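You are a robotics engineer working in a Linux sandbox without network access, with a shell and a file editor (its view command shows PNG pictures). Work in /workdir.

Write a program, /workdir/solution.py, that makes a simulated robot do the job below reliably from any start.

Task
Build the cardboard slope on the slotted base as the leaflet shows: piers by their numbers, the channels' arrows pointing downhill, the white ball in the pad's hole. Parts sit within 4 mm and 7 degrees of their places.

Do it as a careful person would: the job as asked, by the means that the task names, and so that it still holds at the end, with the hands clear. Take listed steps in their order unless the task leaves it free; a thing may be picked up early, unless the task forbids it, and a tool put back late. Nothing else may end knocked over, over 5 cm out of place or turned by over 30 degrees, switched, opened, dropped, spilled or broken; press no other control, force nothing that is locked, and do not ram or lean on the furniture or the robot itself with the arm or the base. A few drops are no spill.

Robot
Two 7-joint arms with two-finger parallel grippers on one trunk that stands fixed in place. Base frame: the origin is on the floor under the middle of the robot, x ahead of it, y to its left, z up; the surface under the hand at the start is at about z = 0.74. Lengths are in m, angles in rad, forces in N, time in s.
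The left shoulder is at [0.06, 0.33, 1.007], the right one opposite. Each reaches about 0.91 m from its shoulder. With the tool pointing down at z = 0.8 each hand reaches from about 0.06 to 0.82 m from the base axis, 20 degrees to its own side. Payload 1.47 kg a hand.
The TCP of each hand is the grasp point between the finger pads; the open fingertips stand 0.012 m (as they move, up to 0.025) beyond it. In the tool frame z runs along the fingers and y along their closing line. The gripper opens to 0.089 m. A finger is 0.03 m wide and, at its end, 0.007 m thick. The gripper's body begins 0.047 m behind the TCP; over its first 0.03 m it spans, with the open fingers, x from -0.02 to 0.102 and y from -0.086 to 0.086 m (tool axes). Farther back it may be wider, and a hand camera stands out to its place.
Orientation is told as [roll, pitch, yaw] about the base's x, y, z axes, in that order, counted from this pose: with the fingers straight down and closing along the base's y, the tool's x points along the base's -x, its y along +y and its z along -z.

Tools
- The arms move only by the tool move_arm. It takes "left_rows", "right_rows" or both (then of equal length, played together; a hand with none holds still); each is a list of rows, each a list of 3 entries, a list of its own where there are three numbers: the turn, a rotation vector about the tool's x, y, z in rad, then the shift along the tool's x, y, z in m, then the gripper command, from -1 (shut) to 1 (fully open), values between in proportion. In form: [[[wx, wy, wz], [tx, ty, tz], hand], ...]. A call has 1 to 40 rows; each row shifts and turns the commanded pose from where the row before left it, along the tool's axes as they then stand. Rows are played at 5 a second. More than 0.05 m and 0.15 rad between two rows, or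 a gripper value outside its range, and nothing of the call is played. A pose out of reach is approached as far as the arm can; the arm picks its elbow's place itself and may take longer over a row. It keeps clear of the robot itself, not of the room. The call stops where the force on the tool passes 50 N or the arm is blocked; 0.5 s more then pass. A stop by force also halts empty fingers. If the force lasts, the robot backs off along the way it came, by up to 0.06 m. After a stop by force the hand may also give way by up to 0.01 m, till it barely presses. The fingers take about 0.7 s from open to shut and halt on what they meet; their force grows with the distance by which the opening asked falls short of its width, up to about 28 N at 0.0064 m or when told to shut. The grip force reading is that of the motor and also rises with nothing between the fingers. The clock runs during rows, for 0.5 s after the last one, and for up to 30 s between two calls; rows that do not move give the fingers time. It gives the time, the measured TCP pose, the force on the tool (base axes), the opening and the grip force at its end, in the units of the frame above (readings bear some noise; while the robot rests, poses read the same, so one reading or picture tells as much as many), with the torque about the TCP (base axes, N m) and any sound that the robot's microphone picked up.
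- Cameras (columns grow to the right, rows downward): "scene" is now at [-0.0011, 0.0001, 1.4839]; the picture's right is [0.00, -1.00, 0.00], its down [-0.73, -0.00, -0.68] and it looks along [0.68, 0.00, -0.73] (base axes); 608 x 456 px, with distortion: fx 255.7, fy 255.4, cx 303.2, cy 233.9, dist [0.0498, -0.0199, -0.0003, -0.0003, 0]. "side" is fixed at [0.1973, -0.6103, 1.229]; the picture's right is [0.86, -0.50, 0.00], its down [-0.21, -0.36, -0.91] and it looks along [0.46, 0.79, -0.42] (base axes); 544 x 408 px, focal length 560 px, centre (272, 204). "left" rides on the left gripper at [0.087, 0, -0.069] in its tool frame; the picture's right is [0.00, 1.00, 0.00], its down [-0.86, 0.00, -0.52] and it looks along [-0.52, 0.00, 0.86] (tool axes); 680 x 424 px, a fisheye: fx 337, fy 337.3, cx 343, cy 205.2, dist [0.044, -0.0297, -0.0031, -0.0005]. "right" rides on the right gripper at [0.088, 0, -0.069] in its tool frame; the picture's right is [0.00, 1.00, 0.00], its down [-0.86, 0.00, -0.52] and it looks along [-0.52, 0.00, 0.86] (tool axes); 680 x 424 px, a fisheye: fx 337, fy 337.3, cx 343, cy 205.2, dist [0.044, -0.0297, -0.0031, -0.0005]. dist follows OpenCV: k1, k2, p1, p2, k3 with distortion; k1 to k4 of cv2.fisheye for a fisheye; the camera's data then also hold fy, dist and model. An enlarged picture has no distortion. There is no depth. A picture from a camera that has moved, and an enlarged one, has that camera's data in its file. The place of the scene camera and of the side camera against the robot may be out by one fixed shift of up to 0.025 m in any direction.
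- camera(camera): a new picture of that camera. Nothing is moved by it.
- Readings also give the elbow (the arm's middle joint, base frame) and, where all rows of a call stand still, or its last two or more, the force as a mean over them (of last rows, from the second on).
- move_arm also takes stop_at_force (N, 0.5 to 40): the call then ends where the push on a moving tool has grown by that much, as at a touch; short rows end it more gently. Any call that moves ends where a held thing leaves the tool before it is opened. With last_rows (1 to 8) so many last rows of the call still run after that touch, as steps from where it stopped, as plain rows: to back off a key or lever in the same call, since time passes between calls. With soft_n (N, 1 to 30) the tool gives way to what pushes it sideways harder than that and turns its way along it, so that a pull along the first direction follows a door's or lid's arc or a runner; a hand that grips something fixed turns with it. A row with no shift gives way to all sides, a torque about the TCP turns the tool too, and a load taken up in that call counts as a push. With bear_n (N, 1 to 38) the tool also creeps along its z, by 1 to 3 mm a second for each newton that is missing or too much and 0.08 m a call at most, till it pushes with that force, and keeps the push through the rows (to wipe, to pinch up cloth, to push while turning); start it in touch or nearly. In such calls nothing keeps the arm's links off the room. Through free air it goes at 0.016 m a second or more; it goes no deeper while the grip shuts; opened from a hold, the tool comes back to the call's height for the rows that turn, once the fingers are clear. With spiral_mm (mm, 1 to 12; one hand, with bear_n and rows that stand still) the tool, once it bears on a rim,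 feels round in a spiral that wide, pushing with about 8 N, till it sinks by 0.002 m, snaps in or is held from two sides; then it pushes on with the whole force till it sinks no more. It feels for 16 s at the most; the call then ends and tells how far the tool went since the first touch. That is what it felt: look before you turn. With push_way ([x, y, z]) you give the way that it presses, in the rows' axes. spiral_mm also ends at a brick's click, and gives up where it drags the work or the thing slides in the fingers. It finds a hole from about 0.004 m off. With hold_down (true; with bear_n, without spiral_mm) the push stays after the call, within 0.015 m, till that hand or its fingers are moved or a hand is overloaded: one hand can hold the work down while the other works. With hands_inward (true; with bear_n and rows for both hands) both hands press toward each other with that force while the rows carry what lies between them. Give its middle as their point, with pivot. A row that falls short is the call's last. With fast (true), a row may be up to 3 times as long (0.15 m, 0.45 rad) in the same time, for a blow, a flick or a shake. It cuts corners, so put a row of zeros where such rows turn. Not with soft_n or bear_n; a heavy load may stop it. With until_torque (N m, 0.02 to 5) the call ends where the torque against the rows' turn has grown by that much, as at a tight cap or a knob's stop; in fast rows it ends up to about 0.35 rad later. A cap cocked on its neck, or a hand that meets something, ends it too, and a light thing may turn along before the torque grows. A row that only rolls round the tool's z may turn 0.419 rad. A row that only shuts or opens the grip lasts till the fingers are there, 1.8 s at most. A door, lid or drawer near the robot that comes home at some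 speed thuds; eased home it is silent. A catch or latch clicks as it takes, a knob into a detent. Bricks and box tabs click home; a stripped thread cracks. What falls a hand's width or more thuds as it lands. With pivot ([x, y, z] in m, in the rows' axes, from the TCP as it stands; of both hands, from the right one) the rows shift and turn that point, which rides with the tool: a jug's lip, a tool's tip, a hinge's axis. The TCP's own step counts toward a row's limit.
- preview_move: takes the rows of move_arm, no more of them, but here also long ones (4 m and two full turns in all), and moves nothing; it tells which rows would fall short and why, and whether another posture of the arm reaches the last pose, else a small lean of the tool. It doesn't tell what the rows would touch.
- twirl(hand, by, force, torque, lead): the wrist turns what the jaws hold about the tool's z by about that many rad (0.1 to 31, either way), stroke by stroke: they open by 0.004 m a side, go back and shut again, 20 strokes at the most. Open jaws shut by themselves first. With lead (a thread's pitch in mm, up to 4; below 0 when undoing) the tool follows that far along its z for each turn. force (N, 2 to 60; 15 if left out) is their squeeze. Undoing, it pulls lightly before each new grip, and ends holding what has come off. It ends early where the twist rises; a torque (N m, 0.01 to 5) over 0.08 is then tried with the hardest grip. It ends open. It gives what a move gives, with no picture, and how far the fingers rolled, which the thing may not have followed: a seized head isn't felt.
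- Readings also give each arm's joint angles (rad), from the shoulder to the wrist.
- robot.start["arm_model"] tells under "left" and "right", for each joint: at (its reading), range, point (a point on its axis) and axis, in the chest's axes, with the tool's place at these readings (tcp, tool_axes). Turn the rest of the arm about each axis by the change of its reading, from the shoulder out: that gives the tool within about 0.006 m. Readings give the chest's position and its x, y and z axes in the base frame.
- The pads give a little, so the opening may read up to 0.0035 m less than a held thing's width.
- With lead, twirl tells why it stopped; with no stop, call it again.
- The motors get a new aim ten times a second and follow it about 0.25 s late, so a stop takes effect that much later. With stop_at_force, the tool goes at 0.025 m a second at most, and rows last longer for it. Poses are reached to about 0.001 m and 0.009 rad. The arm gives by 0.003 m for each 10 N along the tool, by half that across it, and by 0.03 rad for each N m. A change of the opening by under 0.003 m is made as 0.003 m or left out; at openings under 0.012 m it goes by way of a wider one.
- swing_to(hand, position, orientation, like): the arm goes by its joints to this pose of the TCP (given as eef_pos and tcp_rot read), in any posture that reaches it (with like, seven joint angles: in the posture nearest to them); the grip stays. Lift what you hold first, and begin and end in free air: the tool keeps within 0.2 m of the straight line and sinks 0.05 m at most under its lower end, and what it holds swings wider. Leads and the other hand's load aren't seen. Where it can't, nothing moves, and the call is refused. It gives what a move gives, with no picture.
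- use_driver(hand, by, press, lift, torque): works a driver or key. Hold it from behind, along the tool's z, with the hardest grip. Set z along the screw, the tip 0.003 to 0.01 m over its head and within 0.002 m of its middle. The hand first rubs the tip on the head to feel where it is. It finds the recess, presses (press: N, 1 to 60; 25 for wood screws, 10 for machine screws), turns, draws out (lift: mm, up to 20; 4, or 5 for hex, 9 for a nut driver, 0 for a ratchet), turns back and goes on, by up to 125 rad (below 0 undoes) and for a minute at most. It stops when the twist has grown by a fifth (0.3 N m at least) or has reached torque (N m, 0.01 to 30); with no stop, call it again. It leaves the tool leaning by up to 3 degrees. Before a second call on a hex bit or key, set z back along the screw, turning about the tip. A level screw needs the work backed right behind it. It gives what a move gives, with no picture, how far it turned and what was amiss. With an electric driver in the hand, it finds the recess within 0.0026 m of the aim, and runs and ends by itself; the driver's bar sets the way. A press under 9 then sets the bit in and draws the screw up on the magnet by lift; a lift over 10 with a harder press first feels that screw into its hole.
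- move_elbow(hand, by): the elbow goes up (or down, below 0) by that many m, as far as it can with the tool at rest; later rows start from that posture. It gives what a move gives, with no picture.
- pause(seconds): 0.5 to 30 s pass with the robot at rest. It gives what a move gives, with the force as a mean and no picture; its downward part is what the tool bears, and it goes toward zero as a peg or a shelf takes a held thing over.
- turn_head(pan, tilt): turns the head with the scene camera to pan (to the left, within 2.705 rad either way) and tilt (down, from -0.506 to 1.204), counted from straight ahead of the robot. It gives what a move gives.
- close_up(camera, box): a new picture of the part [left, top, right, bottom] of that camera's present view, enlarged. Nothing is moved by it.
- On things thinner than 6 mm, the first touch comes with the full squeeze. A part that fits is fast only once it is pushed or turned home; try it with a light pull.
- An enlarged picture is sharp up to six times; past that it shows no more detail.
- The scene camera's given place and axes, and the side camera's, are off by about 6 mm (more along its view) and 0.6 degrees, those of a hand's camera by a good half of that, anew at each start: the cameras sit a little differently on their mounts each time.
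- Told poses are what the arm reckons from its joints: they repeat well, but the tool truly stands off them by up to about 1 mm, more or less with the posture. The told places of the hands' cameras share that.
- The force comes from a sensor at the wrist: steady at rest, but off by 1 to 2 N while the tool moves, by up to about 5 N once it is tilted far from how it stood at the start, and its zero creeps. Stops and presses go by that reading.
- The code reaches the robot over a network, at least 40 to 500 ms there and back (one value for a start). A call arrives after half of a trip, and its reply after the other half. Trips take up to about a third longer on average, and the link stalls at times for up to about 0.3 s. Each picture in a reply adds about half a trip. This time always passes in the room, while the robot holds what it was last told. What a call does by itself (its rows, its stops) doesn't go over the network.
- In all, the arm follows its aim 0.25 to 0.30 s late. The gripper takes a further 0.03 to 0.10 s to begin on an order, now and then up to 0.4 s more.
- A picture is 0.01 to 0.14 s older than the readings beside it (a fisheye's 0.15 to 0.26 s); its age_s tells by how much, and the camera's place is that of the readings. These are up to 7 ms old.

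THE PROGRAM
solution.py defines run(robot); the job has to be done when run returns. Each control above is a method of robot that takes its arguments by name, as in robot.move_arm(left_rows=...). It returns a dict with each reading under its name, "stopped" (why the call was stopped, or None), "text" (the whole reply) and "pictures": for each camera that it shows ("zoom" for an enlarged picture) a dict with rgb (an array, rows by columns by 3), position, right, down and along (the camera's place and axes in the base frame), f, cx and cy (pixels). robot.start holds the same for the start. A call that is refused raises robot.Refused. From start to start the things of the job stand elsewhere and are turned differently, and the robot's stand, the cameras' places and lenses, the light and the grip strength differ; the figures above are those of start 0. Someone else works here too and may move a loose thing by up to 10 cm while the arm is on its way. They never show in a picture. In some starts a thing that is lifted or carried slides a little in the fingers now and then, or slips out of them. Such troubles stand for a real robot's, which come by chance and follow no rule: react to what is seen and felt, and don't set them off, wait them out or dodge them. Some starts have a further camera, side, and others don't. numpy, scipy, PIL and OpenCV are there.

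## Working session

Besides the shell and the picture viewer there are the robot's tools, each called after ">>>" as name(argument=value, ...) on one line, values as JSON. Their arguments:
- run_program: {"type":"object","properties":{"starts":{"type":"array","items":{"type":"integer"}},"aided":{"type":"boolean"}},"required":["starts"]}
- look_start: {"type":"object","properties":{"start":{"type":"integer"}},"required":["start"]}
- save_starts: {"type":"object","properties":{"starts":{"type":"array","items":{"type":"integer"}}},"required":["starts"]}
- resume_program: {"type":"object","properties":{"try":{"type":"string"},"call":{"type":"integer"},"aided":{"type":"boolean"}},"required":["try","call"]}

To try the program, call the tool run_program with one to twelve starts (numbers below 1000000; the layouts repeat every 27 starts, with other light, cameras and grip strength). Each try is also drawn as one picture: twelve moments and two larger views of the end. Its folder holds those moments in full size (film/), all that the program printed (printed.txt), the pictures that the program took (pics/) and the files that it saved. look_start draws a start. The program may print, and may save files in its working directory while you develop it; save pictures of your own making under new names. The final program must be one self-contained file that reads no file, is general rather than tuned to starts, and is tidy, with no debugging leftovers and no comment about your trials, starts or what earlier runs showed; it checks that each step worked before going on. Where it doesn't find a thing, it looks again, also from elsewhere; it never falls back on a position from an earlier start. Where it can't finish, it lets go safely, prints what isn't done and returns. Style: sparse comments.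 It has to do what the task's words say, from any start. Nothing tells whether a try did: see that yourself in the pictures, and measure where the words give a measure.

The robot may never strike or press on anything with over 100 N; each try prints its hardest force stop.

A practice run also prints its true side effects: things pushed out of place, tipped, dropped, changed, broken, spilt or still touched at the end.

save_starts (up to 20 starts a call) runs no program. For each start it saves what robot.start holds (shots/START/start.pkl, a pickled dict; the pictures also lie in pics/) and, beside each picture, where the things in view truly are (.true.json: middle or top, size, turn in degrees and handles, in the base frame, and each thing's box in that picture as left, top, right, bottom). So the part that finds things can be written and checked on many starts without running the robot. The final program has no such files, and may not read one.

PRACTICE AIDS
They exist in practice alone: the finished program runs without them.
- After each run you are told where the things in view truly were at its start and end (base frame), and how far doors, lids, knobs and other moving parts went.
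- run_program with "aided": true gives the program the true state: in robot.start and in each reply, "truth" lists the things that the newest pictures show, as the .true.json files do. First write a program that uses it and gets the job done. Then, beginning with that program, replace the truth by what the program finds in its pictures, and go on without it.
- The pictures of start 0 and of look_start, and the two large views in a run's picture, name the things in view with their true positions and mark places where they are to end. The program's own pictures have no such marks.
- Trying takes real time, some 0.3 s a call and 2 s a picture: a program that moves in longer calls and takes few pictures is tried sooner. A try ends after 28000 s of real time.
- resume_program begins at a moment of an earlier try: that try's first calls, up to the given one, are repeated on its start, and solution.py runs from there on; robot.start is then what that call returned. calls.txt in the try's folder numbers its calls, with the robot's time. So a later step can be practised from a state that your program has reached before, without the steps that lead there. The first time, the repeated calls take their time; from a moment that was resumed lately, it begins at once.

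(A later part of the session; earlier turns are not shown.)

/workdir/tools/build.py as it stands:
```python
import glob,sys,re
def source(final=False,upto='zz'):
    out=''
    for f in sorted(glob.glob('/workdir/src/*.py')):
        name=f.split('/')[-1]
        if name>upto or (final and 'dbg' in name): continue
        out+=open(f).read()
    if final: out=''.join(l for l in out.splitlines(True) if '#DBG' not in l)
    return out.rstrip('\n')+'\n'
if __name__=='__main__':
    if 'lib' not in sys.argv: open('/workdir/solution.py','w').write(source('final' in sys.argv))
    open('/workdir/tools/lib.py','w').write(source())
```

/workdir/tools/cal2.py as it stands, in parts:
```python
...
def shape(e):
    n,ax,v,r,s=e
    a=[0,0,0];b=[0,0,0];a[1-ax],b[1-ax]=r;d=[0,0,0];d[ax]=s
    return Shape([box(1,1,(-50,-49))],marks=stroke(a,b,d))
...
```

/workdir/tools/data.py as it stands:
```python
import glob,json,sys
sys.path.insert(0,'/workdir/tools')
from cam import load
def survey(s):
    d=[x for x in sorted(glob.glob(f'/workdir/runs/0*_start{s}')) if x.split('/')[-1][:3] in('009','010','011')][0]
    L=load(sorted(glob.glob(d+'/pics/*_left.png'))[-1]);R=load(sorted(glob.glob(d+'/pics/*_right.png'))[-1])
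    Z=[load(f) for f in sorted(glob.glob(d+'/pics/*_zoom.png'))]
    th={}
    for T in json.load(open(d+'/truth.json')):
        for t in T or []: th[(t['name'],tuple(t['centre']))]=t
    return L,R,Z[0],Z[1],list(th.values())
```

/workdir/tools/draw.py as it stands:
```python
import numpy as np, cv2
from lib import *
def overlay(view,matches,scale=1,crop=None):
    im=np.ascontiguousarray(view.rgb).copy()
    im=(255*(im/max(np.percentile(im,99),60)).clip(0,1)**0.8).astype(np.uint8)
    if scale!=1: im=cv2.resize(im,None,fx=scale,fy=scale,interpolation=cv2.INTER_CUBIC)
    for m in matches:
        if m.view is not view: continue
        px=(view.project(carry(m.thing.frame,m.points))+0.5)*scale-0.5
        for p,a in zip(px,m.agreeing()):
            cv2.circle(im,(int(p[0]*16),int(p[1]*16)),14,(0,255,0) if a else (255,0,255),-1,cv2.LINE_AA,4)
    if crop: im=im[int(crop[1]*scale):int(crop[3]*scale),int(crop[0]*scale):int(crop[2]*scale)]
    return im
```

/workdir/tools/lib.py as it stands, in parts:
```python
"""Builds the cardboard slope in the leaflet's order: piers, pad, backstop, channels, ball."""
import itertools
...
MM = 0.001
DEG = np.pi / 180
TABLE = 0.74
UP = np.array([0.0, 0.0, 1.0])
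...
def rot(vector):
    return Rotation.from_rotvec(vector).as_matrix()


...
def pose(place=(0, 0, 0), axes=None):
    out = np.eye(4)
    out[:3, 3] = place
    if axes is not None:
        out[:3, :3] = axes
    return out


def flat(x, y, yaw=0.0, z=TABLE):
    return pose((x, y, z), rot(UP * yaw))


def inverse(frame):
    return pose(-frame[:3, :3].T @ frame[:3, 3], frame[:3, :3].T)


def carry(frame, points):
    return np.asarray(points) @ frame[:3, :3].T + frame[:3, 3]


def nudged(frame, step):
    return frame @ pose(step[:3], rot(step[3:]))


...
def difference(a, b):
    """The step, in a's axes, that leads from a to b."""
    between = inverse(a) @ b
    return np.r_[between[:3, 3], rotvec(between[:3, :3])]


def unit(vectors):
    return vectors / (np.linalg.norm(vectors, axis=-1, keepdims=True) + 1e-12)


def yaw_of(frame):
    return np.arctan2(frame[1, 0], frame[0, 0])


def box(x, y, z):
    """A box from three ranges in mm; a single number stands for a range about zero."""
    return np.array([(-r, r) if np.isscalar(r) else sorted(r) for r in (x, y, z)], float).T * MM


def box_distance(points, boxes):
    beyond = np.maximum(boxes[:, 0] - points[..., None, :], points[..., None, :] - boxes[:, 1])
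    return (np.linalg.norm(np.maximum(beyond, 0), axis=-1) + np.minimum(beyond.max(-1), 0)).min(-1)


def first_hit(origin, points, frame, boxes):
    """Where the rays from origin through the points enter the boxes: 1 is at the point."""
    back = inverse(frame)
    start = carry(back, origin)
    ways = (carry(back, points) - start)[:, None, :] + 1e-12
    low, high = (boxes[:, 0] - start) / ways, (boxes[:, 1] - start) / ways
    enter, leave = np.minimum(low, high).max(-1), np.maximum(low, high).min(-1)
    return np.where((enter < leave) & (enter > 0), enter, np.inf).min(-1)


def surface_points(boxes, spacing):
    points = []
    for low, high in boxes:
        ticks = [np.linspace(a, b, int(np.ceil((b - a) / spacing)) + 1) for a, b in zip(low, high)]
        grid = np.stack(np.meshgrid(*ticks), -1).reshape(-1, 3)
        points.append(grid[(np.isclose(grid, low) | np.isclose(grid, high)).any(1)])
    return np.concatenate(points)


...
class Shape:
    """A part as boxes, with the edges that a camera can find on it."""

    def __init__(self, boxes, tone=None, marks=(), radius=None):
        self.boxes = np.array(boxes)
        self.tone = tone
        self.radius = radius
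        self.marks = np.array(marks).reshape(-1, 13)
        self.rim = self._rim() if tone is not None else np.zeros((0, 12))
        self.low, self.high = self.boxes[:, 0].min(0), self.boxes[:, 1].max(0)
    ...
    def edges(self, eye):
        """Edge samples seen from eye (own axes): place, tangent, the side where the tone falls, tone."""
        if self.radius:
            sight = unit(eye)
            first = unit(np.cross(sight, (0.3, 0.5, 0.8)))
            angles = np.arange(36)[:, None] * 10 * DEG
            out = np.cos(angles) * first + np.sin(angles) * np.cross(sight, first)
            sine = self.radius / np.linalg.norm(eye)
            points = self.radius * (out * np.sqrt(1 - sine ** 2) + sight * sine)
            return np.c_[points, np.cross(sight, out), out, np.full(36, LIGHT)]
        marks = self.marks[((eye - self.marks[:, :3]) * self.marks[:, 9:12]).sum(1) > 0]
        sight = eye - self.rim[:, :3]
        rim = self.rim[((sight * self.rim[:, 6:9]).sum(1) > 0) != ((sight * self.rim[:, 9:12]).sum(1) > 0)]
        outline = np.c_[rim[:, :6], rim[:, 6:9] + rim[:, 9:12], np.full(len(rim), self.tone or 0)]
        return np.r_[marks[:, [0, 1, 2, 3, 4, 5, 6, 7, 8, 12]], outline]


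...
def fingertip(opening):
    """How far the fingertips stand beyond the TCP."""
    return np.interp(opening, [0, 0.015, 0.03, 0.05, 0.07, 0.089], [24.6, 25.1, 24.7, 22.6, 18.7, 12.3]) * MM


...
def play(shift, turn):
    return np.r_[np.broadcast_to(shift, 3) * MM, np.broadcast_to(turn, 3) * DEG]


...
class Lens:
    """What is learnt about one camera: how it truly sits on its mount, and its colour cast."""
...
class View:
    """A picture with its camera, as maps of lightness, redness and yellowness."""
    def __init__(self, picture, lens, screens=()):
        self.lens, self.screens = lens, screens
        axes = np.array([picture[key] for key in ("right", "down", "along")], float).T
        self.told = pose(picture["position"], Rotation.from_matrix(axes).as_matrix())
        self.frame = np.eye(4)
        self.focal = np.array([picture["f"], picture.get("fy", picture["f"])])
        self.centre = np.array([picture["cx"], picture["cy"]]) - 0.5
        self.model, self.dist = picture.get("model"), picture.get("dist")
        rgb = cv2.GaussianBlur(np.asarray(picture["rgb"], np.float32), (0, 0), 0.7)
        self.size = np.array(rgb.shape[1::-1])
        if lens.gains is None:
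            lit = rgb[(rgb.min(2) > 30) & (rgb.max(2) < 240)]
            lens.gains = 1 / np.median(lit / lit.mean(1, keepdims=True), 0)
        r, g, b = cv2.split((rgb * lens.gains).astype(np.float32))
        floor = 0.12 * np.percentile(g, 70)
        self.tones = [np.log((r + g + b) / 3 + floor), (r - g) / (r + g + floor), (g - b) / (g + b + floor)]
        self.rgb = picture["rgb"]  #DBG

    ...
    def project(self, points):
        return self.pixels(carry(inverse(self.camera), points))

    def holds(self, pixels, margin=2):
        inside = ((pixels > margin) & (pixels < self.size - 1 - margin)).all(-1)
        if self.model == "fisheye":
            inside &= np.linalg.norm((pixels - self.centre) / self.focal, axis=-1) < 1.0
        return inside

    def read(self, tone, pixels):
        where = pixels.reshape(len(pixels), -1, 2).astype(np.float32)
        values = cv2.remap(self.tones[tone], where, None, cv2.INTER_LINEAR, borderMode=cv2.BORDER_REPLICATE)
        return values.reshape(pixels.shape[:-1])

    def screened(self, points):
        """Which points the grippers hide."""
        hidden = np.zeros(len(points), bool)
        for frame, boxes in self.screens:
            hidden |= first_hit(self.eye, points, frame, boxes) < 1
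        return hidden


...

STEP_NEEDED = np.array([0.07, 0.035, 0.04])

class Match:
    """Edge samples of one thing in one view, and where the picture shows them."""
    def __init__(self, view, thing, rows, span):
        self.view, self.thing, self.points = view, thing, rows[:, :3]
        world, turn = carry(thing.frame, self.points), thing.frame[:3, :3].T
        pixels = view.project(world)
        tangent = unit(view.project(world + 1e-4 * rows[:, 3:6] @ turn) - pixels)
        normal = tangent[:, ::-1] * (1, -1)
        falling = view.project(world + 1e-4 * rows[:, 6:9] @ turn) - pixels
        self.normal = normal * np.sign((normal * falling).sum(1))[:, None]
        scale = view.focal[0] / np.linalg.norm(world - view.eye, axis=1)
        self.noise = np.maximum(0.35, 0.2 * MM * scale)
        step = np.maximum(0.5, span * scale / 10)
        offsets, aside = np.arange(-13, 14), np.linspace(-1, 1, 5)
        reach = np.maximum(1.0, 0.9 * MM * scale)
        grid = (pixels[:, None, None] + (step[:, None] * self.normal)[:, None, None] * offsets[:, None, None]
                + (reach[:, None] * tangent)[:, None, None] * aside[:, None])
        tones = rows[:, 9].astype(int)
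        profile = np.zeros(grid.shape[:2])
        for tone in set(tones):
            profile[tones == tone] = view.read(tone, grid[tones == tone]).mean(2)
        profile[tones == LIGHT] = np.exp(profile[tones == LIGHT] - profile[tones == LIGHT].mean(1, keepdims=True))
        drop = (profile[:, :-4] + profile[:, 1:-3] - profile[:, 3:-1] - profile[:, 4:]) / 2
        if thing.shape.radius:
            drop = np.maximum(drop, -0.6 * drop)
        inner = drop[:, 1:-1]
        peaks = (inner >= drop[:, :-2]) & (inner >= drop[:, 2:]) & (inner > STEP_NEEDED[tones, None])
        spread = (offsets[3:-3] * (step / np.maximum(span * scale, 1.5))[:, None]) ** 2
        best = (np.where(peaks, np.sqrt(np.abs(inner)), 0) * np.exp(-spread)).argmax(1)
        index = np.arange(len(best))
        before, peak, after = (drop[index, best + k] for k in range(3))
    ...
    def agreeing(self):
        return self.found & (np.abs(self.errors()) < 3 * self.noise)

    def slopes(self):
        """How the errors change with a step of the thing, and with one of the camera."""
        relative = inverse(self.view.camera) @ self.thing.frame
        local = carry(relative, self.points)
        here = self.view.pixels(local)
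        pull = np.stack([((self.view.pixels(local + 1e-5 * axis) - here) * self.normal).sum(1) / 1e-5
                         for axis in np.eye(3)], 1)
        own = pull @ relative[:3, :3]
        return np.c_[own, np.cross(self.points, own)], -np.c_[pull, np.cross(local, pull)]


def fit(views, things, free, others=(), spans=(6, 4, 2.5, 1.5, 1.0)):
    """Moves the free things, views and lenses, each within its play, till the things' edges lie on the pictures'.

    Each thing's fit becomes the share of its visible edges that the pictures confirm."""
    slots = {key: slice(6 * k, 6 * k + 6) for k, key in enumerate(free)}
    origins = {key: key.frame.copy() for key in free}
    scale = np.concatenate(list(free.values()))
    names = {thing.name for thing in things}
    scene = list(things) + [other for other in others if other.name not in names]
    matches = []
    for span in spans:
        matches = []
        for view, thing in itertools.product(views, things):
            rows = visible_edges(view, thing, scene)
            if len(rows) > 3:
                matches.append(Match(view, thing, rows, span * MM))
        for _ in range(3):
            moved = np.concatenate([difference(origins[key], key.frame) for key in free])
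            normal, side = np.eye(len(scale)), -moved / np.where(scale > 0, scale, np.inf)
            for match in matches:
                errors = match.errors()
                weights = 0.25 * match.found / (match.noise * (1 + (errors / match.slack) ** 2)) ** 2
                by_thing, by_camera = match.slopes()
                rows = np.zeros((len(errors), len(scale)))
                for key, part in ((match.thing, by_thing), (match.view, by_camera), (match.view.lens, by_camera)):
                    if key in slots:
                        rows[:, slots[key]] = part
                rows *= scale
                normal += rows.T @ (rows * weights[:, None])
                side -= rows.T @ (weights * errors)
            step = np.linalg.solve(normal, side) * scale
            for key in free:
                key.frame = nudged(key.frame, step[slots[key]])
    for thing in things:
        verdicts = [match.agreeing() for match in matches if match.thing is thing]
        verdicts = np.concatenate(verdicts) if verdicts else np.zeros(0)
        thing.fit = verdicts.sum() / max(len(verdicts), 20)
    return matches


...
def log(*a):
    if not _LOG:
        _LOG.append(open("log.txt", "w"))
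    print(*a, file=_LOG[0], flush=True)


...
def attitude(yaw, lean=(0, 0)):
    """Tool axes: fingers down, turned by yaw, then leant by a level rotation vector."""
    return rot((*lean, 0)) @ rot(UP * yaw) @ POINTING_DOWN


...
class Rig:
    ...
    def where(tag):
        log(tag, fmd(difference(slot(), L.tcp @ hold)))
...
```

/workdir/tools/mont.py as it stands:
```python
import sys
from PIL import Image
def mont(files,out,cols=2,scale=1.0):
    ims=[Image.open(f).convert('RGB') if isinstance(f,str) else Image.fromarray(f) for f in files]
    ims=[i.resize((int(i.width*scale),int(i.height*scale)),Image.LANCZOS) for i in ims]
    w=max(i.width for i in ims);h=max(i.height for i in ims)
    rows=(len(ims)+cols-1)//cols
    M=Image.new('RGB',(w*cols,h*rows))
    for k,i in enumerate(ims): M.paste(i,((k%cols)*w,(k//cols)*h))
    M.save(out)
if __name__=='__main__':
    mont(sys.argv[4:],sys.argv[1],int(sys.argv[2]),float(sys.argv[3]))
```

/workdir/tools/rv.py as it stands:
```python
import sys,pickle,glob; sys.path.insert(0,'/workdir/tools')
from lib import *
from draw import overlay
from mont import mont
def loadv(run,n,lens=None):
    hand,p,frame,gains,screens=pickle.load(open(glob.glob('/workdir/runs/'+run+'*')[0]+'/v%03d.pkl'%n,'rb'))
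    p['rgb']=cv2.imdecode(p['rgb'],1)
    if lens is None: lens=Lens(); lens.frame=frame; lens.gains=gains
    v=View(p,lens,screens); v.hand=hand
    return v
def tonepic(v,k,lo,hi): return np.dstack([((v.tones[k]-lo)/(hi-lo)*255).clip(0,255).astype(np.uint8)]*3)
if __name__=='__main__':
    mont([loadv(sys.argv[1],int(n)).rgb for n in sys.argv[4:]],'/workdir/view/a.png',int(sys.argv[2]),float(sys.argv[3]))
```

View /workdir/view/a.png

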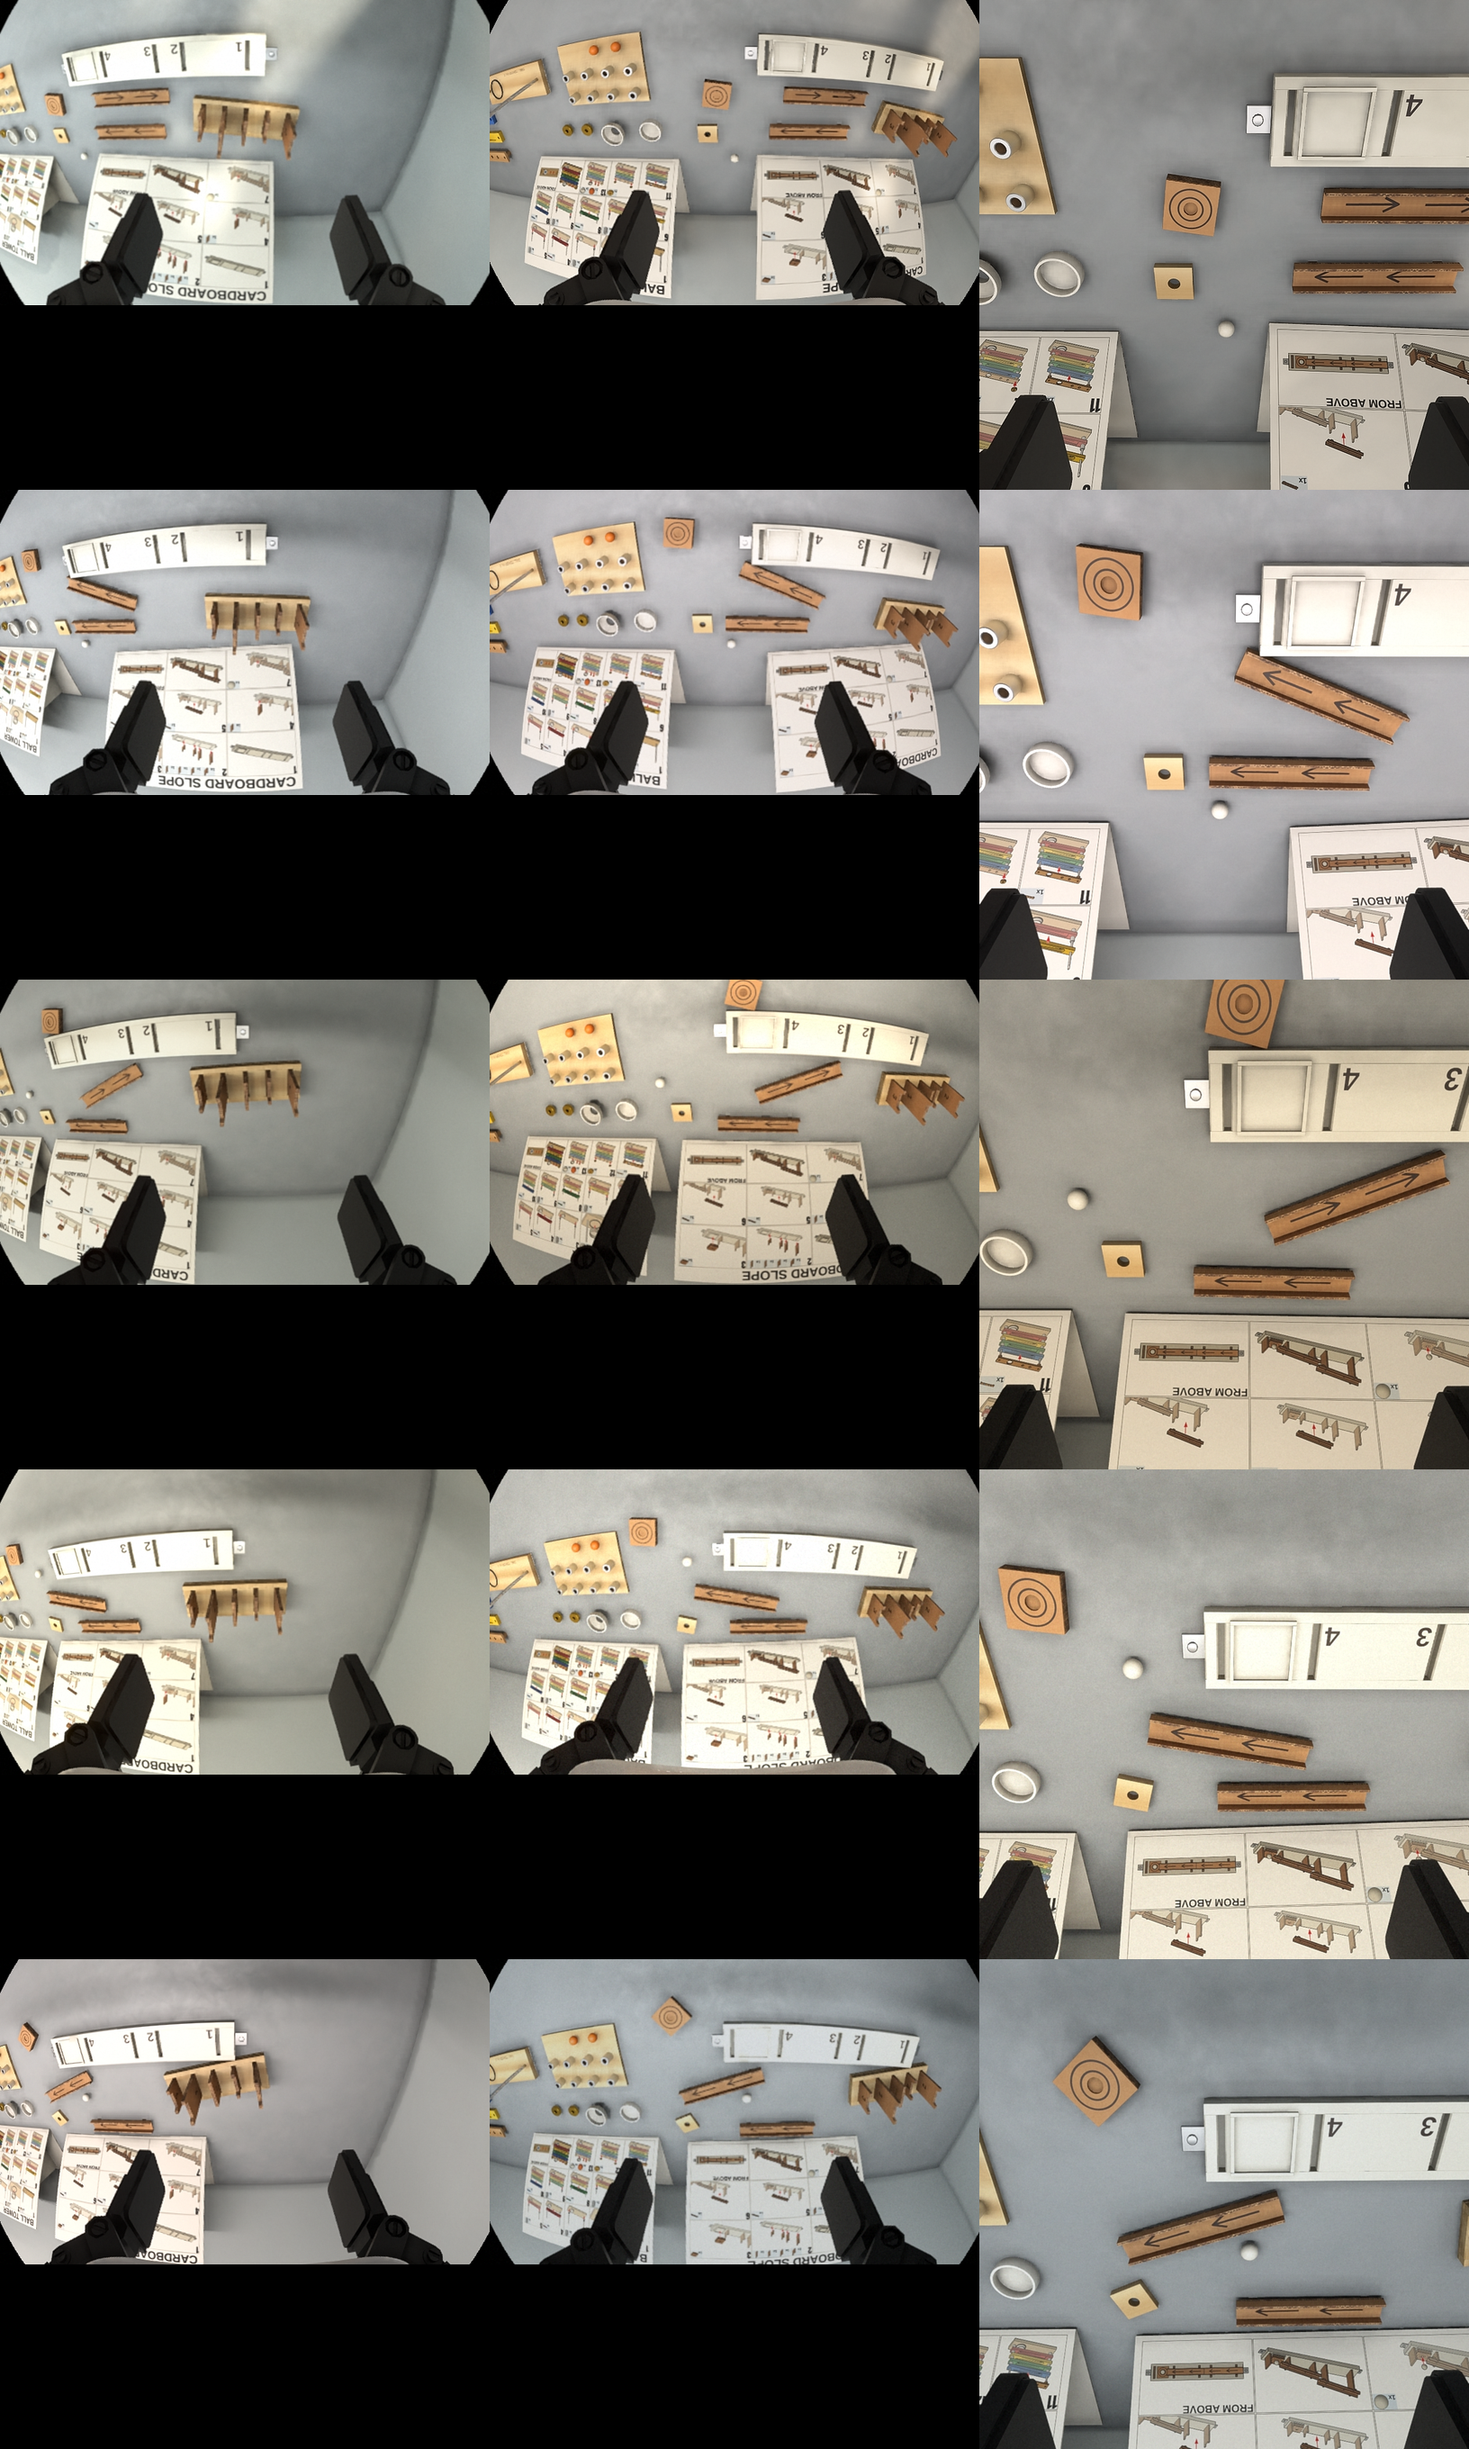

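```bash
cd /workdir; cat > src/b_shapes.py <<'E'
LIGHT, RED, YELLOW, BEVEL = range(4)


def stroke(a, b, darker, facing=UP, tone=LIGHT, spacing=3.0):
    """Samples of an edge from a to b (mm), as rows of place, tangent, darker side, tone, face normal."""
    a, b = np.array(a, float), np.array(b, float)
    count = max(1, round(np.linalg.norm(b - a) / spacing) - 1)
    along = (np.arange(count) + 1.0) / (count + 1)
    return [np.r_[(a + t * (b - a)) * MM, unit(b - a), darker, tone, facing] for t in along]


def polygon(corners, z, spacing=3.0):
    """The edges of a level figure that is dark inside if its corners run clockwise."""
    corners = np.c_[np.reshape(corners, (-1, 2)), np.full(np.size(corners) // 2, z)]
    return [row for a, b in zip(corners, np.roll(corners, -1, 0))
            for row in stroke(a, b, np.cross(unit(b - a), UP), spacing=spacing)]


def ring(inner, outer, z):
    angles = np.arange(24) * 15 * DEG
    circle = np.c_[np.cos(angles), np.sin(angles)] / np.cos(7.5 * DEG)
    return polygon(circle * inner, z) + polygon(circle[::-1] * outer, z)


class Shape:
    """A part as boxes, with the edges that a camera can find on it."""

    def __init__(self, boxes, tone=None, marks=(), radius=None):
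        self.boxes = np.array(boxes)
        self.tone, self.radius = tone, radius
        self.marks = np.array(marks).reshape(-1, 13)
        self.rim = self._rim() if tone is not None else np.zeros((0, 12))
        self.low, self.high = self.boxes[:, 0].min(0), self.boxes[:, 1].max(0)
        self.middle = (self.low + self.high) / 2
        self.corners = np.array([list(itertools.product(*b.T)) for b in self.boxes])

    def _rim(self):
        rows, eye = [], np.eye(3)
        for corners, axis in itertools.product(self.boxes, range(3)):
            i, j = (axis + 1) % 3, (axis + 2) % 3
            length = corners[1, axis] - corners[0, axis]
            count = max(2, int(length / (2.5 * MM)))
            for a, b, k in itertools.product((0, 1), (0, 1), range(count)):
                point = np.zeros(3)
                point[[i, j]] = corners[a, i], corners[b, j]
                point[axis] = corners[0, axis] + length * (k + 1) / (count + 1)
                rows.append(np.r_[point, eye[axis], eye[i] * (2 * a - 1), eye[j] * (2 * b - 1)])
        rows = np.array(rows)
        for a, b in ((1, 1), (1, -1), (-1, 1)):
            beside = rows[:, :3] + 0.1 * MM * (a * rows[:, 6:9] + b * rows[:, 9:12])
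            rows = rows[box_distance(beside, self.boxes) > 0]
        return rows

    def edges(self, eye):
        """Edge samples seen from eye (own axes): place, tangent, the side where the tone falls, tone."""
        if self.radius:
            sight = unit(eye)
            first = unit(np.cross(sight, (0.3, 0.5, 0.8)))
            angles = np.arange(36)[:, None] * 10 * DEG
            out = np.cos(angles) * first + np.sin(angles) * np.cross(sight, first)
            sine = self.radius / np.linalg.norm(eye)
            points = self.radius * (out * np.sqrt(1 - sine ** 2) + sight * sine)
            return np.c_[points, np.cross(sight, out), out, np.full(36, LIGHT)]
        marks = self.marks[(unit(eye - self.marks[:, :3]) * self.marks[:, 10:]).sum(1) > 0.2, :10]
        sight = eye - self.rim[:, :3]
        rim = self.rim[((sight * self.rim[:, 6:9]).sum(1) > 0) != ((sight * self.rim[:, 9:12]).sum(1) > 0)]
        outline = np.c_[rim[:, :6], rim[:, 6:9] + rim[:, 9:12], np.full(len(rim), self.tone or 0)]
        outside = outline[:, :3] + 1.5 * MM * across(outline, eye)
        rows = np.r_[marks, outline[np.isinf(first_hit(eye, outside, self.boxes))]]
        return rows[first_hit(eye, rows[:, :3], self.boxes) > 0.997]


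def across(rows, eye):
    """For each edge sample, the way to its darker side, square to the line of sight."""
    ways = unit(np.cross(rows[:, 3:6], rows[:, :3] - eye))
    return ways * np.sign((ways * rows[:, 6:9]).sum(1))[:, None]


# Measures of the kit in mm. The base's x runs downhill, a channel's along its arrows.
DECK, SLOT_FLOOR, NOTCH, BALL_RADIUS = 18.0, 6.0, 10.0, 9.5
SLOTS = {"pier 1": -170.0, "pier 2": -60.0, "pier 3": -10.0, "pier 4": 100.0, "backstop": 185.3}
HEIGHTS = {"pier 1": 104.0, "pier 2": 88.0, "pier 3": 61.0, "pier 4": 45.0, "backstop": 60.0}
HOLDER_SLOTS = (-80.0, -40.0, 0.0, 40.0, 80.0)
PAD_AT = 148.0
DIGITS = (
    (-162.3, -23.4, -162.3, -21, -158.2, -21, -158.2, -9.5, -162.2, -11.7, -162.3, -9.3, -158.2, -6.6,
     -154.9, -6.6, -154.9, -20.9, -151.1, -21, -151.1, -23.4),
    (-52.3, -23.4, -52.3, -21.2, -51.5, -19.4, -45.6, -13.7, -44.3, -11.5, -44.7, -9.6, -46.3, -8.8, -48.2, -9.3,
     -49.3, -11.2, -52, -11.1, -51.6, -8.7, -48.8, -6.6, -45.5, -6.4, -43.2, -7, -41.1, -9.8, -41.4, -13,
     -48.6, -20.7, -40.9, -20.7, -40.9, -23.3),
    (2.5, -23.5, -0.8, -22, -2.3, -19, 0.7, -18.6, 2.9, -21, 5.8, -20.4, 6.4, -17.6, 4.8, -16.2, 2, -16, 2, -13.8,
     5.1, -13, 5.9, -10.4, 3.8, -8.7, 0.9, -11, -1.9, -10.8, 0, -7, 5.1, -6.3, 9, -8.8, 8.8, -12.7, 5.9, -14.8,
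     9.1, -16.5, 9.6, -19.5, 7.6, -22.8),
    (87.7, -23.4, 87.6, -19.9, 80, -19.9, 80, -17.5, 87, -6.6, 90.7, -6.6, 90.7, -17.4, 93.1, -17.5, 93.1, -19.8,
     90.7, -19.9, 90.7, -23.4))
ARROW = np.array([(-25, -1.2), (-25, 1.2), (18, 1.2), (10, 6), (11, 8), (25.5, 1), (25.5, -1), (11, -8), (10, -6),
                  (18, -1.2)])
BARBS = np.array([(x + 11.5 + t * 6, side * (6.5 - t * 3), 9) for x in (-38, 38) for side in (-1, 1)
                  for t in (0, 0.5, 1)]) * MM


def base_shape():
    boxes = [box(200, 36, (0, DECK)), box(222, 12, (0, 5))]
    marks = polygon((-200, -36.1, 200, -36.1, 200, 36.1, -200, 36.1), DECK, 6.0)
    for side in (-1, 1):
        boxes += [box((PAD_AT + 26 * side, PAD_AT + 29.2 * side), 29.2, (DECK, DECK + 5)),
                  box((PAD_AT - 26, PAD_AT + 26), (26 * side, 29.2 * side), (DECK, DECK + 5))]
        for x in SLOTS.values():
            marks += stroke((x + 3.8 * side, -27, DECK), (x + 3.8 * side, 27, DECK), (-side, 0, 0), tone=BEVEL)
            marks += stroke((x - 3, 26.75 * side, DECK), (x + 3, 26.75 * side, DECK), (0, -side, 0), spacing=2.0)
    return Shape(boxes, marks=marks + [row for digit in DIGITS for row in polygon(digit, DECK, 2.0)])


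def card_shape(height, notch):
    ears = [box(3, (side * 17, side * 26), (height - notch, height)) for side in (-1, 1) if notch]
    return Shape([box(3, 26, (0, height - notch))] + ears, RED)


def leaflet_shape():
    """A tent of two boards, as a stack of steps; its front foot lies along x and it rises toward y."""
    facing = unit(np.array([0, -265, 96.5]))
    steps = [box(210, (96.5 * z / 265, 193 - 96.5 * z / 265), (z - 5, z + 5)) for z in range(5, 265, 10)]
    marks = stroke((-210, 0, 0.5), (210, 0, 0.5), (0, -1, 0), facing, spacing=8.0)
    for side in (-1, 1):
        marks += stroke((210 * side, 0, 0), (210 * side, 29, 80), (side, 0, 0), facing, spacing=8.0)
    return Shape(steps, marks=marks)


BASE, LEAFLET = base_shape(), leaflet_shape()
HOLDER = Shape([box(100, 36, (0, DECK))], YELLOW)
CARDS = {name: card_shape(height, NOTCH * (name != "backstop")) for name, height in HEIGHTS.items()}
CHANNEL = Shape([box(85, 15, (6, 9)), box(85, (12, 15), (9, 19)), box(85, (-15, -12), (9, 19)),
                 box((60.5, 69.5), 13, (0, 6)), box((-69.5, -60.5), 13, (0, 6))],
                RED, polygon(ARROW - (38, 0), 9) + polygon(ARROW + (38, 0), 9))
PAD = Shape([box(25, 25, (0, 16))], RED, ring(10.8, 12.5, 16) + ring(18.9, 20.5, 16))
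BALL = Shape([box(7.5, 7.5, 7.5)], radius=BALL_RADIUS * MM)


def fingertip(opening):
    """How far the fingertips stand beyond the TCP."""
    return np.interp(opening, [0, 0.015, 0.03, 0.05, 0.07, 0.089], [24.6, 25.1, 24.7, 22.6, 18.7, 12.3]) * MM


def gripper_boxes(opening):
    tip, half = fingertip(opening) / MM, opening / 2 / MM
    knuckle = np.interp(opening, [0, 0.022, 0.045, 0.089], [52, 60, 69, 86])
    boxes = []
    for side in (-1, 1):
        boxes += [box(16, (side * half, side * (half + 7)), (tip - 42, tip)),
                  box(10, (side * half, side * (half + 14)), (tip - 42, tip - 9)),
                  box(15, (side * max(half - 8, 0), side * (half + 17)), (-47, tip - 42)),
                  box(8, (side * half, side * (half + 32)), (-47, tip - 52)),
                  box(8, (side * half, side * knuckle), (-85, tip - 60))]
    return np.array(boxes + [box((-22, 33), 54, (-110, -46)), box((-55, -22), 16, (-120, -72)),
                             box(42, 46, (-200, -110)), box((72, 105), 14, (-90, -56))])


class Thing:
    """A shape at a pose, on its own or riding on a carrier."""

    def __init__(self, name, shape, own, carrier=None):
        self.name, self.shape, self.own, self.carrier = name, shape, own, carrier
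        self.fit = 0.0

    @property
    def frame(self):
        return self.own if self.carrier is None else self.carrier.frame @ self.own

    @frame.setter
    def frame(self, frame):
        self.own = frame if self.carrier is None else inverse(self.carrier.frame) @ frame

    @property
    def middle(self):
        return carry(self.frame, self.shape.middle)

    def at(self, frame):
        return Thing(self.name, self.shape, frame)

    def hits(self, eye, points):
        back = inverse(self.frame)
        return first_hit(carry(back, eye), carry(back, points), self.shape.boxes)


E
python - <<'E'
s=open('src/a_geom.py').read()
a=s.index('def first_hit'); b=s.index('def surface_points')
s=s[:a]+'''def first_hit(origin, points, boxes):
    """Where the rays from origin through the points enter the boxes: 1 is at the point."""
    ways = (points - origin)[:, None, :] + 1e-12
    low, high = (boxes[:, 0] - origin) / ways, (boxes[:, 1] - origin) / ways
    enter, leave = np.minimum(low, high).max(-1), np.maximum(low, high).min(-1)
    return np.where((enter < leave) & (enter > 0), enter, np.inf).min(-1)


'''+s[b:]
open('src/a_geom.py','w').write(s)
s=open('src/c_vision.py').read()
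a=s.index('    def screened'); b=s.index('STEP_NEEDED')
s=s[:a]+'''    def shows(self, points, things=()):
        """Which points lie in the picture, hidden neither by the grippers nor by the things."""
        shown = self.holds(self.project(points), 4)
        for frame, boxes in self.screens:
            shown &= first_hit(carry(inverse(frame), self.eye), carry(inverse(frame), points), boxes) > 1
        for thing in things:
            shown &= thing.hits(self.eye, points) > 0.985
        return shown

    def mask(self, things):
        """The pixels that the things cover."""
        mask = np.zeros(self.size[::-1], np.uint8)
        for thing in things:
            for corners in thing.shape.corners:
                steps = [np.linspace(corners[k], corners[k + 4], 2 + int(np.ptp(corners[:, 0]) / 0.05)) for k in range(4)]
                pixels = np.clip(self.project(carry(thing.frame, np.stack(steps, 1))), -3000, 3000)
                for piece in np.concatenate([pixels[:-1], pixels[1:]], 1):
                    cv2.fillConvexPoly(mask, cv2.convexHull(np.round(piece * 4).astype(np.int32)), 1, shift=2)
        return mask


def visible_edges(view, thing, scene):
    """The thing's edge samples that should show in the view, in its own axes."""
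    eye = carry(inverse(thing.frame), view.eye)
    rows = thing.shape.edges(eye)
    rows = rows[view.holds(view.project(carry(thing.frame, rows[:, :3])), 4)]
    outside, inside = (carry(thing.frame, rows[:, :3] + by * MM * across(rows, eye)) for by in (1.5, -1.5))
    others = [other for other in scene if other.name != thing.name]
    keep = view.shows(outside, others) & view.shows(inside, others)
    for other in others:
        if other.shape.tone == RED:
            keep &= ~np.isin(rows[:, 9], (RED, YELLOW)) | np.isinf(other.hits(view.eye, outside))
    return rows[keep]


'''+s[b:]
s=s.replace("STEP_NEEDED = np.array([0.07, 0.035, 0.04])","STEP_NEEDED = np.array([0.07, 0.035, 0.04, 0.07])")
s=s.replace("self.noise = np.maximum(0.35, 0.2 * MM * scale)","tones = rows[:, 9].astype(int)\n        self.noise = np.maximum(0.35, np.where(tones == BEVEL, 0.9, 0.2) * MM * scale)")
s=s.replace("        tones = rows[:, 9].astype(int)\n        profile","        profile")
s=s.replace("""        profile[tones == LIGHT] = np.exp(profile[tones == LIGHT] - profile[tones == LIGHT].mean(1, keepdims=True))
""","""        grey = np.isin(tones, (LIGHT, BEVEL))
        profile[grey] = np.exp(profile[grey] - profile[grey].mean(1, keepdims=True))
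""")
s=s.replace("""        self.tones = [np.log((r + g + b) / 3 + floor), (r - g) / (r + g + floor), (g - b) / (g + b + floor)]
""","""        light = np.log((r + g + b) / 3 + floor)
        self.tones = [light, (r - g) / (r + g + floor), (g - b) / (g + b + floor), light]
""")
a=s.index('    def slopes'); b=s.index('def fit(')
s=s[:a]+'''    def slopes(self, mover):
        """How the errors change with a step of the mover in its own axes; None if it has no part in them."""
        if mover is self.view or mover is self.view.lens:
            frame, sign = self.view.camera, -1
        elif mover is self.thing or mover is self.thing.carrier:
            frame, sign = mover.frame, 1
        else:
            return None
        world = carry(self.thing.frame, self.points)
        moved = self.view.project(world + 1e-5 * frame[:3, :3].T[:, None]) - self.view.project(world)
        pull = (moved * self.normal).sum(2).T / 1e-5
        return sign * np.c_[pull, np.cross(carry(inverse(frame), world), pull)]


'''+s[b:]
a=s.index('def fit(')
s=s[:a]+'''def fit(views, things, free, others=(), spans=(6, 4, 2.5, 1.5, 1.0)):
    """Moves the free things, views and lenses, each within its play, till the things' edges lie on the pictures'.

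    Each thing's fit becomes the share of its visible edges that the pictures confirm."""
    def place(mover):
        return getattr(mover, "own", mover.frame)

    origins = [place(mover).copy() for mover in free]
    scale = np.concatenate(list(free.values()))
    names = {thing.name for thing in things}
    scene = list(things) + [other for other in others if other.name not in names]
    matches = []
    for span in spans:
        pairs = [(view, thing, visible_edges(view, thing, scene)) for view in views for thing in things]
        matches = [Match(*pair, span * MM) for pair in pairs if len(pair[2]) > 3]
        slopes = [np.hstack([np.zeros((len(match.points), 6)) if part is None else part
                             for part in map(match.slopes, free)]) * scale for match in matches]
        for _ in range(3):
            moved = np.concatenate([difference(origin, place(mover)) for origin, mover in zip(origins, free)])
            normal, side = np.eye(len(scale)), -moved / np.where(scale > 0, scale, np.inf)
            for match, rows in zip(matches, slopes):
                errors = match.errors()
                weights = 0.25 * match.found / (match.noise * (1 + (errors / match.slack) ** 2)) ** 2
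                normal += rows.T @ (rows * weights[:, None])
                side -= rows.T @ (weights * errors)
            for mover, step in zip(free, (np.linalg.solve(normal, side) * scale).reshape(-1, 6)):
                mover.frame = nudged(mover.frame, step)
    for thing in things:
        verdicts = [verdict for match in matches if match.thing is thing for verdict in match.agreeing()]
        thing.fit = sum(verdicts) / max(len(verdicts), 20)
    return matches


'''
open('src/c_vision.py','w').write(s)
E
cat > src/c_wfind.py <<'E'
CELL = 2 * MM
BENCH = np.array([(0.36, -0.60), (0.96, 0.50)])


def about(point, radius):
    return np.array([point[:2] - radius, point[:2] + radius])


def table_grid(area, z):
    x, y = np.meshgrid(*(np.arange(low, high, CELL) for low, high in area.T), indexing="ij")
    return np.stack([x, y, np.full_like(x, TABLE + z)], -1)


def falls(view, tone, area, z):
    """For eight directions, maps of the level at height z that tell where the tone falls that way."""
    pixels = view.project(table_grid(area, z))
    level = view.read(tone, pixels)
    slope = np.stack([cv2.Sobel(level, cv2.CV_32F, 0, 1), cv2.Sobel(level, cv2.CV_32F, 1, 0)], -1) / 4
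    size = np.linalg.norm(slope, axis=-1, keepdims=True)
    slope *= view.holds(pixels, 4)[..., None] * size / (size ** 2 + (1.5 * STEP_NEEDED[tone]) ** 2)
    ways = np.float32([(np.cos(angle), np.sin(angle)) for angle in np.arange(8) * 45 * DEG])
    return np.array([cv2.dilate(np.maximum(-slope @ way, 0) ** 2, np.ones((2, 2))) for way in ways])


def propose(view, shape, rest, yaws, area, count):
    """The likeliest poses of the shape, lying on the table as rest tells, with its origin in the area."""
    above = carry(inverse(rest), np.array([0.01, -0.02, 2.0]))
    rows = shape.edges(above)
    rows = rows[::max(1, len(rows) // 90)]
    places, ways = carry(rest, rows[:, :3]), across(rows, above) @ rest[:3, :3].T
    border = int(np.linalg.norm(places[:, :2], axis=1).max() / CELL) + 2
    wider = area + np.array([[-border], [border]]) * CELL
    maps, layers = {}, []
    for z, tone in zip(np.round(places[:, 2] / (3 * MM)) * 3 * MM, rows[:, 9].astype(int)):
        if (tone, z) not in maps:
            maps[tone, z] = falls(view, tone, wider, z)
            if tone in (RED, YELLOW):
                maps[tone, z] = np.maximum(maps[tone, z], falls(view, tone, wider, min(z, 3 * MM)))
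        layers.append(maps[tone, z])
    size = np.array(layers[0].shape[1:]) - 2 * border
    best, best_yaw = np.zeros(size, np.float32), np.zeros(size)
    for yaw in yaws:
        cells = np.round(places @ rot(UP * yaw).T / CELL).astype(int) + border
        sides = np.round((np.arctan2(ways[:, 1], ways[:, 0]) + yaw) / (45 * DEG)).astype(int) % 8
        score = np.zeros(size, np.float32)
        for layer, side, (i, j, _) in zip(layers, sides, cells):
            score += layer[side, i:i + size[0], j:j + size[1]]
        best_yaw[score > best] = yaw
        best = np.maximum(best, score)
    frames = []
    for _ in range(count):
        i, j = np.unravel_index(best.argmax(), best.shape)
        frames.append(flat(*(area[0] + (np.array([i, j]) - 0.5) * CELL), best_yaw[i, j]) @ rest)
        best[max(i - 10, 0):i + 11, max(j - 10, 0):j + 11] = 0
    return frames


def table_play(frame):
    """The play of a thing that lies on the table with one of its axes upright."""
    upright = np.abs(frame[2, :3]) > 0.7
    return play(np.where(upright, 2.0, 10.0), np.where(upright, 10.0, 0.3))


def search(view, name, shape, yaws, area=BENCH, others=(), rest=np.eye(4), count=3):
    """Things of that shape on the table, the best confirmed first."""
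    found = [Thing(name, shape, frame) for frame in propose(view, shape, rest, yaws * DEG, area, count)]
    for thing in found:
        fit([view], [thing], {thing: table_play(thing.frame)}, others)
    return sorted(found, key=lambda thing: -thing.fit)


def arrow_contrast(view, channel, others=()):
    """Above zero if the arrows point along the channel's x, below if they point the other way."""
    tones = []
    for points in (BARBS * (-1, 1, 1), BARBS):
        points = carry(channel.frame, points)
        shown = view.shows(points, [channel, *others])
        if shown.sum() < 3:
            return 0.0
        tones.append(view.read(LIGHT, view.project(points[shown])).mean())
    return tones[0] - tones[1]


HALF_TURN = pose(axes=rot(UP * np.pi))


def holder_slot(x):
    return pose((x * MM, 0, SLOT_FLOOR * MM))


def sort_cards(views, holder):
    """The cards in the holder, in the order whose outlines best cover the pictures' cardboard."""
    choices = [[Thing(name, CARDS[name], holder_slot(x), holder) for name in CARDS] for x in HOLDER_SLOTS]
    orders = list(itertools.permutations(range(len(CARDS))))
    scores = np.zeros(len(orders))
    for view in views:
        masks = np.array([[view.mask([card]) for card in row] for row in choices], bool)
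        doubtful = masks.any((0, 1)) & ~masks.all(1).any(0)
        if doubtful.sum() < 100:
            continue
        card_tone = np.percentile(view.tones[RED][masks.all(1).any(0)], 70)
        limit = card_tone * np.where(view.mask([holder])[doubtful], 0.62, 0.4)
        evidence = np.clip((view.tones[RED][doubtful] - limit) / (0.15 * card_tone), -1, 1)
        masks = masks[:, :, doubtful]
        scores += [evidence[masks[range(len(order)), order].any(0)].sum() for order in orders]
    log("order", np.sort(scores)[::-1][:4].round())  #DBG
    return [row[k] for row, k in zip(choices, orders[scores.argmax()])]


E
python tools/build.py lib
cat > tools/t4.py <<'E'
from rv import *
import lib; lib.log=lambda *a:print(*a,end=' ')
from data import survey
import time
out={}
for s in map(int,sys.argv[1:]):
    Lp,Rp,Z,S,T=survey(s); t0=time.time()
    l,r=Lens(),Lens()
    def scr(p):
        ax=np.array([p['right'],p['down'],p['along']]).T
        return [(pose((.55,y,1.1),attitude(0,(0,-5*DEG))),gripper_boxes(.0888)) for y in (.2,-.2)]
    VL,VR=View(Lp,l,scr(Lp)),View(Rp,r,scr(Rp)); VZ=View(Z,r,scr(Rp))
    def err(th,name,sym):
        c=min([t for t in T if t['name']==name],key=lambda t:np.linalg.norm(th.middle-t['centre']))
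        return '%.2f d%.0f a%.0f'%(th.fit,1000*np.linalg.norm((th.middle-c['centre'])[:2]),(yaw_of(th.frame)/DEG-c['yaw']+sym/2)%sym-sym/2)
    print(s,end=' ')
    b=search(VL,'base',BASE,np.arange(-130,-49,1.5),np.array([(.42,-.25),(.78,.3)])); print('B',[round(float(x.fit),2) for x in b[:2]],np.round(b[0].frame[:2,3],3),round(yaw_of(b[0].frame)/DEG,1),end=' ')
    h=search(VL,'holder',HOLDER,np.arange(-180,0,3),others=b[:1]); print('H',err(h[0],'pier holder',180),end=' ')
    cs=sort_cards([VL,VR],h[0]); print(''.join(c.name[-1] for c in cs),end=' ')
    p=search(VR,'pad',PAD,np.arange(0,90,6),others=b[:1]); print('P',err(p[0],'target pad',90),round(p[1].fit,2),end=' ')
    c=search(VR,'ch',CHANNEL,np.arange(0,180,3),others=b[:1],count=4)
    for x in c[:2]:
        a=arrow_contrast(VR,x)
        if a<0: x.frame=x.frame@HALF_TURN
        print('C',err(x,'card channel',360),'%.2f'%abs(a),end=' ')
    print('%.2f'%c[2].fit,end=' ')
    lf=search(VR,'leaf',LEAFLET,np.arange(-110,-69,1.5),np.array([(.65,-.8),(1,.3)]),count=4)
    print('L',[(round(float(x.fit),2),*np.round(x.frame[:2,3],2).tolist()) for x in lf[:3]],'%.1fs'%(time.time()-t0))
E
cd tools; python t4.py 0 3 10 14 20 26
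```

```text
0 B [0.99, 0.44] [0.56 0.13] -89.9 H 0.76 d2 a-0 order [982. 978. 955. 945.] 24p13 P 0.82 d5 a-0 0.17 C 0.60 d7 a0 0.21 C 0.58 d6 a-0 0.25 0.36 L [(0.87, 0.79, -0.44), (0.84, 0.77, 0.11), (0.76, 0.77, 0.09)] 2.5s
3 B [0.97, 0.45] [0.56 0.03] -90.2 H 0.77 d6 a-0 order [1154. 1142. 1086. 1063.] 2431p P 0.86 d7 a-0 0.15 C 0.68 d6 a-0 0.30 C 0.63 d6 a0 0.24 0.34 L [(0.94, 0.79, 0.05), (0.89, 0.8, -0.54), (0.74, 0.79, 0.08)] 2.5s
10 B [0.99, 0.47] [0.56 0.03] -89.6 H 0.69 d5 a0 order [1160. 1140. 1047. 1031.] 24p13 P 0.95 d5 a-0 0.16 C 0.56 d6 a-0 0.18 C 0.55 d5 a-1 0.27 0.33 L [(0.87, 0.8, -0.55), (0.8, 0.79, 0.07), (0.73, 0.8, 0.05)] 2.5s
14 B [1.0, 0.45] [ 0.56 -0.02] -90.0 H 0.64 d16 a-0 order [489. 486. 447. 445.] 2431p P 0.81 d2 a-1 0.18 C 0.61 d3 a-0 0.17 C 0.60 d3 a-0 0.22 0.28 L [(0.92, 0.81, -0.11), (0.87, 0.8, -0.59), (0.74, 0.8, -0.2)] 2.3s
20 B [1.0, 0.44] [ 0.61 -0.03] -89.6 H 0.75 d6 a0 order [1102. 1049.  976.  970.] 24p13 P 0.84 d8 a-0 0.18 C 0.57 d7 a0 0.21 C 0.29 d29 a0 0.05 0.29 L [(0.89, 0.84, -0.12), (0.89, 0.85, -0.6), (0.74, 0.84, -0.2)] 2.3s
26 B [0.99, 0.44] [ 0.61 -0.02] -89.9 H 0.57 d5 a1 order [1976. 1839. 1581. 1471.] 24p13 P 0.85 d7 a-0 0.18 C 0.52 d6 a-0 0.18 C 0.33 d14 a180 0.02 0.29 L [(0.94, 0.86, -0.11), (0.86, 0.86, -0.6), (0.76, 0.86, -0.13)] 2.3s
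```

```bash
cd /workdir/tools; cat > sv.py <<'E'
from rv import *
import lib; lib.log=lambda *a:None
from data import survey
def views(s):
    Lp,Rp,Z,S,T=survey(s); l,r=Lens(),Lens()
    scr=[(pose((.55,y,1.1),attitude(0,(0,-5*DEG))),gripper_boxes(.0888)) for y in (.2,-.2)]
    return View(Lp,l,scr),View(Rp,r,scr),View(Z,r,scr),T
def crop(v,m,X,half,scale):
    u=v.project(X); x0=int(np.clip(u[0]-half,0,v.size[0]-2*half));y0=int(np.clip(u[1]-half*.6,0,v.size[1]-1.2*half))
    return overlay(v,m,scale,(x0,y0,x0+2*half,y0+1.2*half))
E
cat > t5.py <<'E'
from sv import *
ims=[]
for s in (0,26):
    VL,VR,VZ,T=views(s)
    c=search(VR,'ch',CHANNEL,np.arange(0,180,3),count=4)
    for x in c[:2]:
        m=fit([VR],[x],{x:table_play(x.frame)}); ims.append(crop(VR,m,x.middle,80,4))
    h=search(VL,'holder',HOLDER,np.arange(-180,0,3))[0]
    m=fit([VL],[h],{h:table_play(h.frame)});ims.append(crop(VL,m,h.middle,106,3))
mont(ims,'/workdir/view/a.png',3,1)
E
python t5.py
```

```text
(no output)
```

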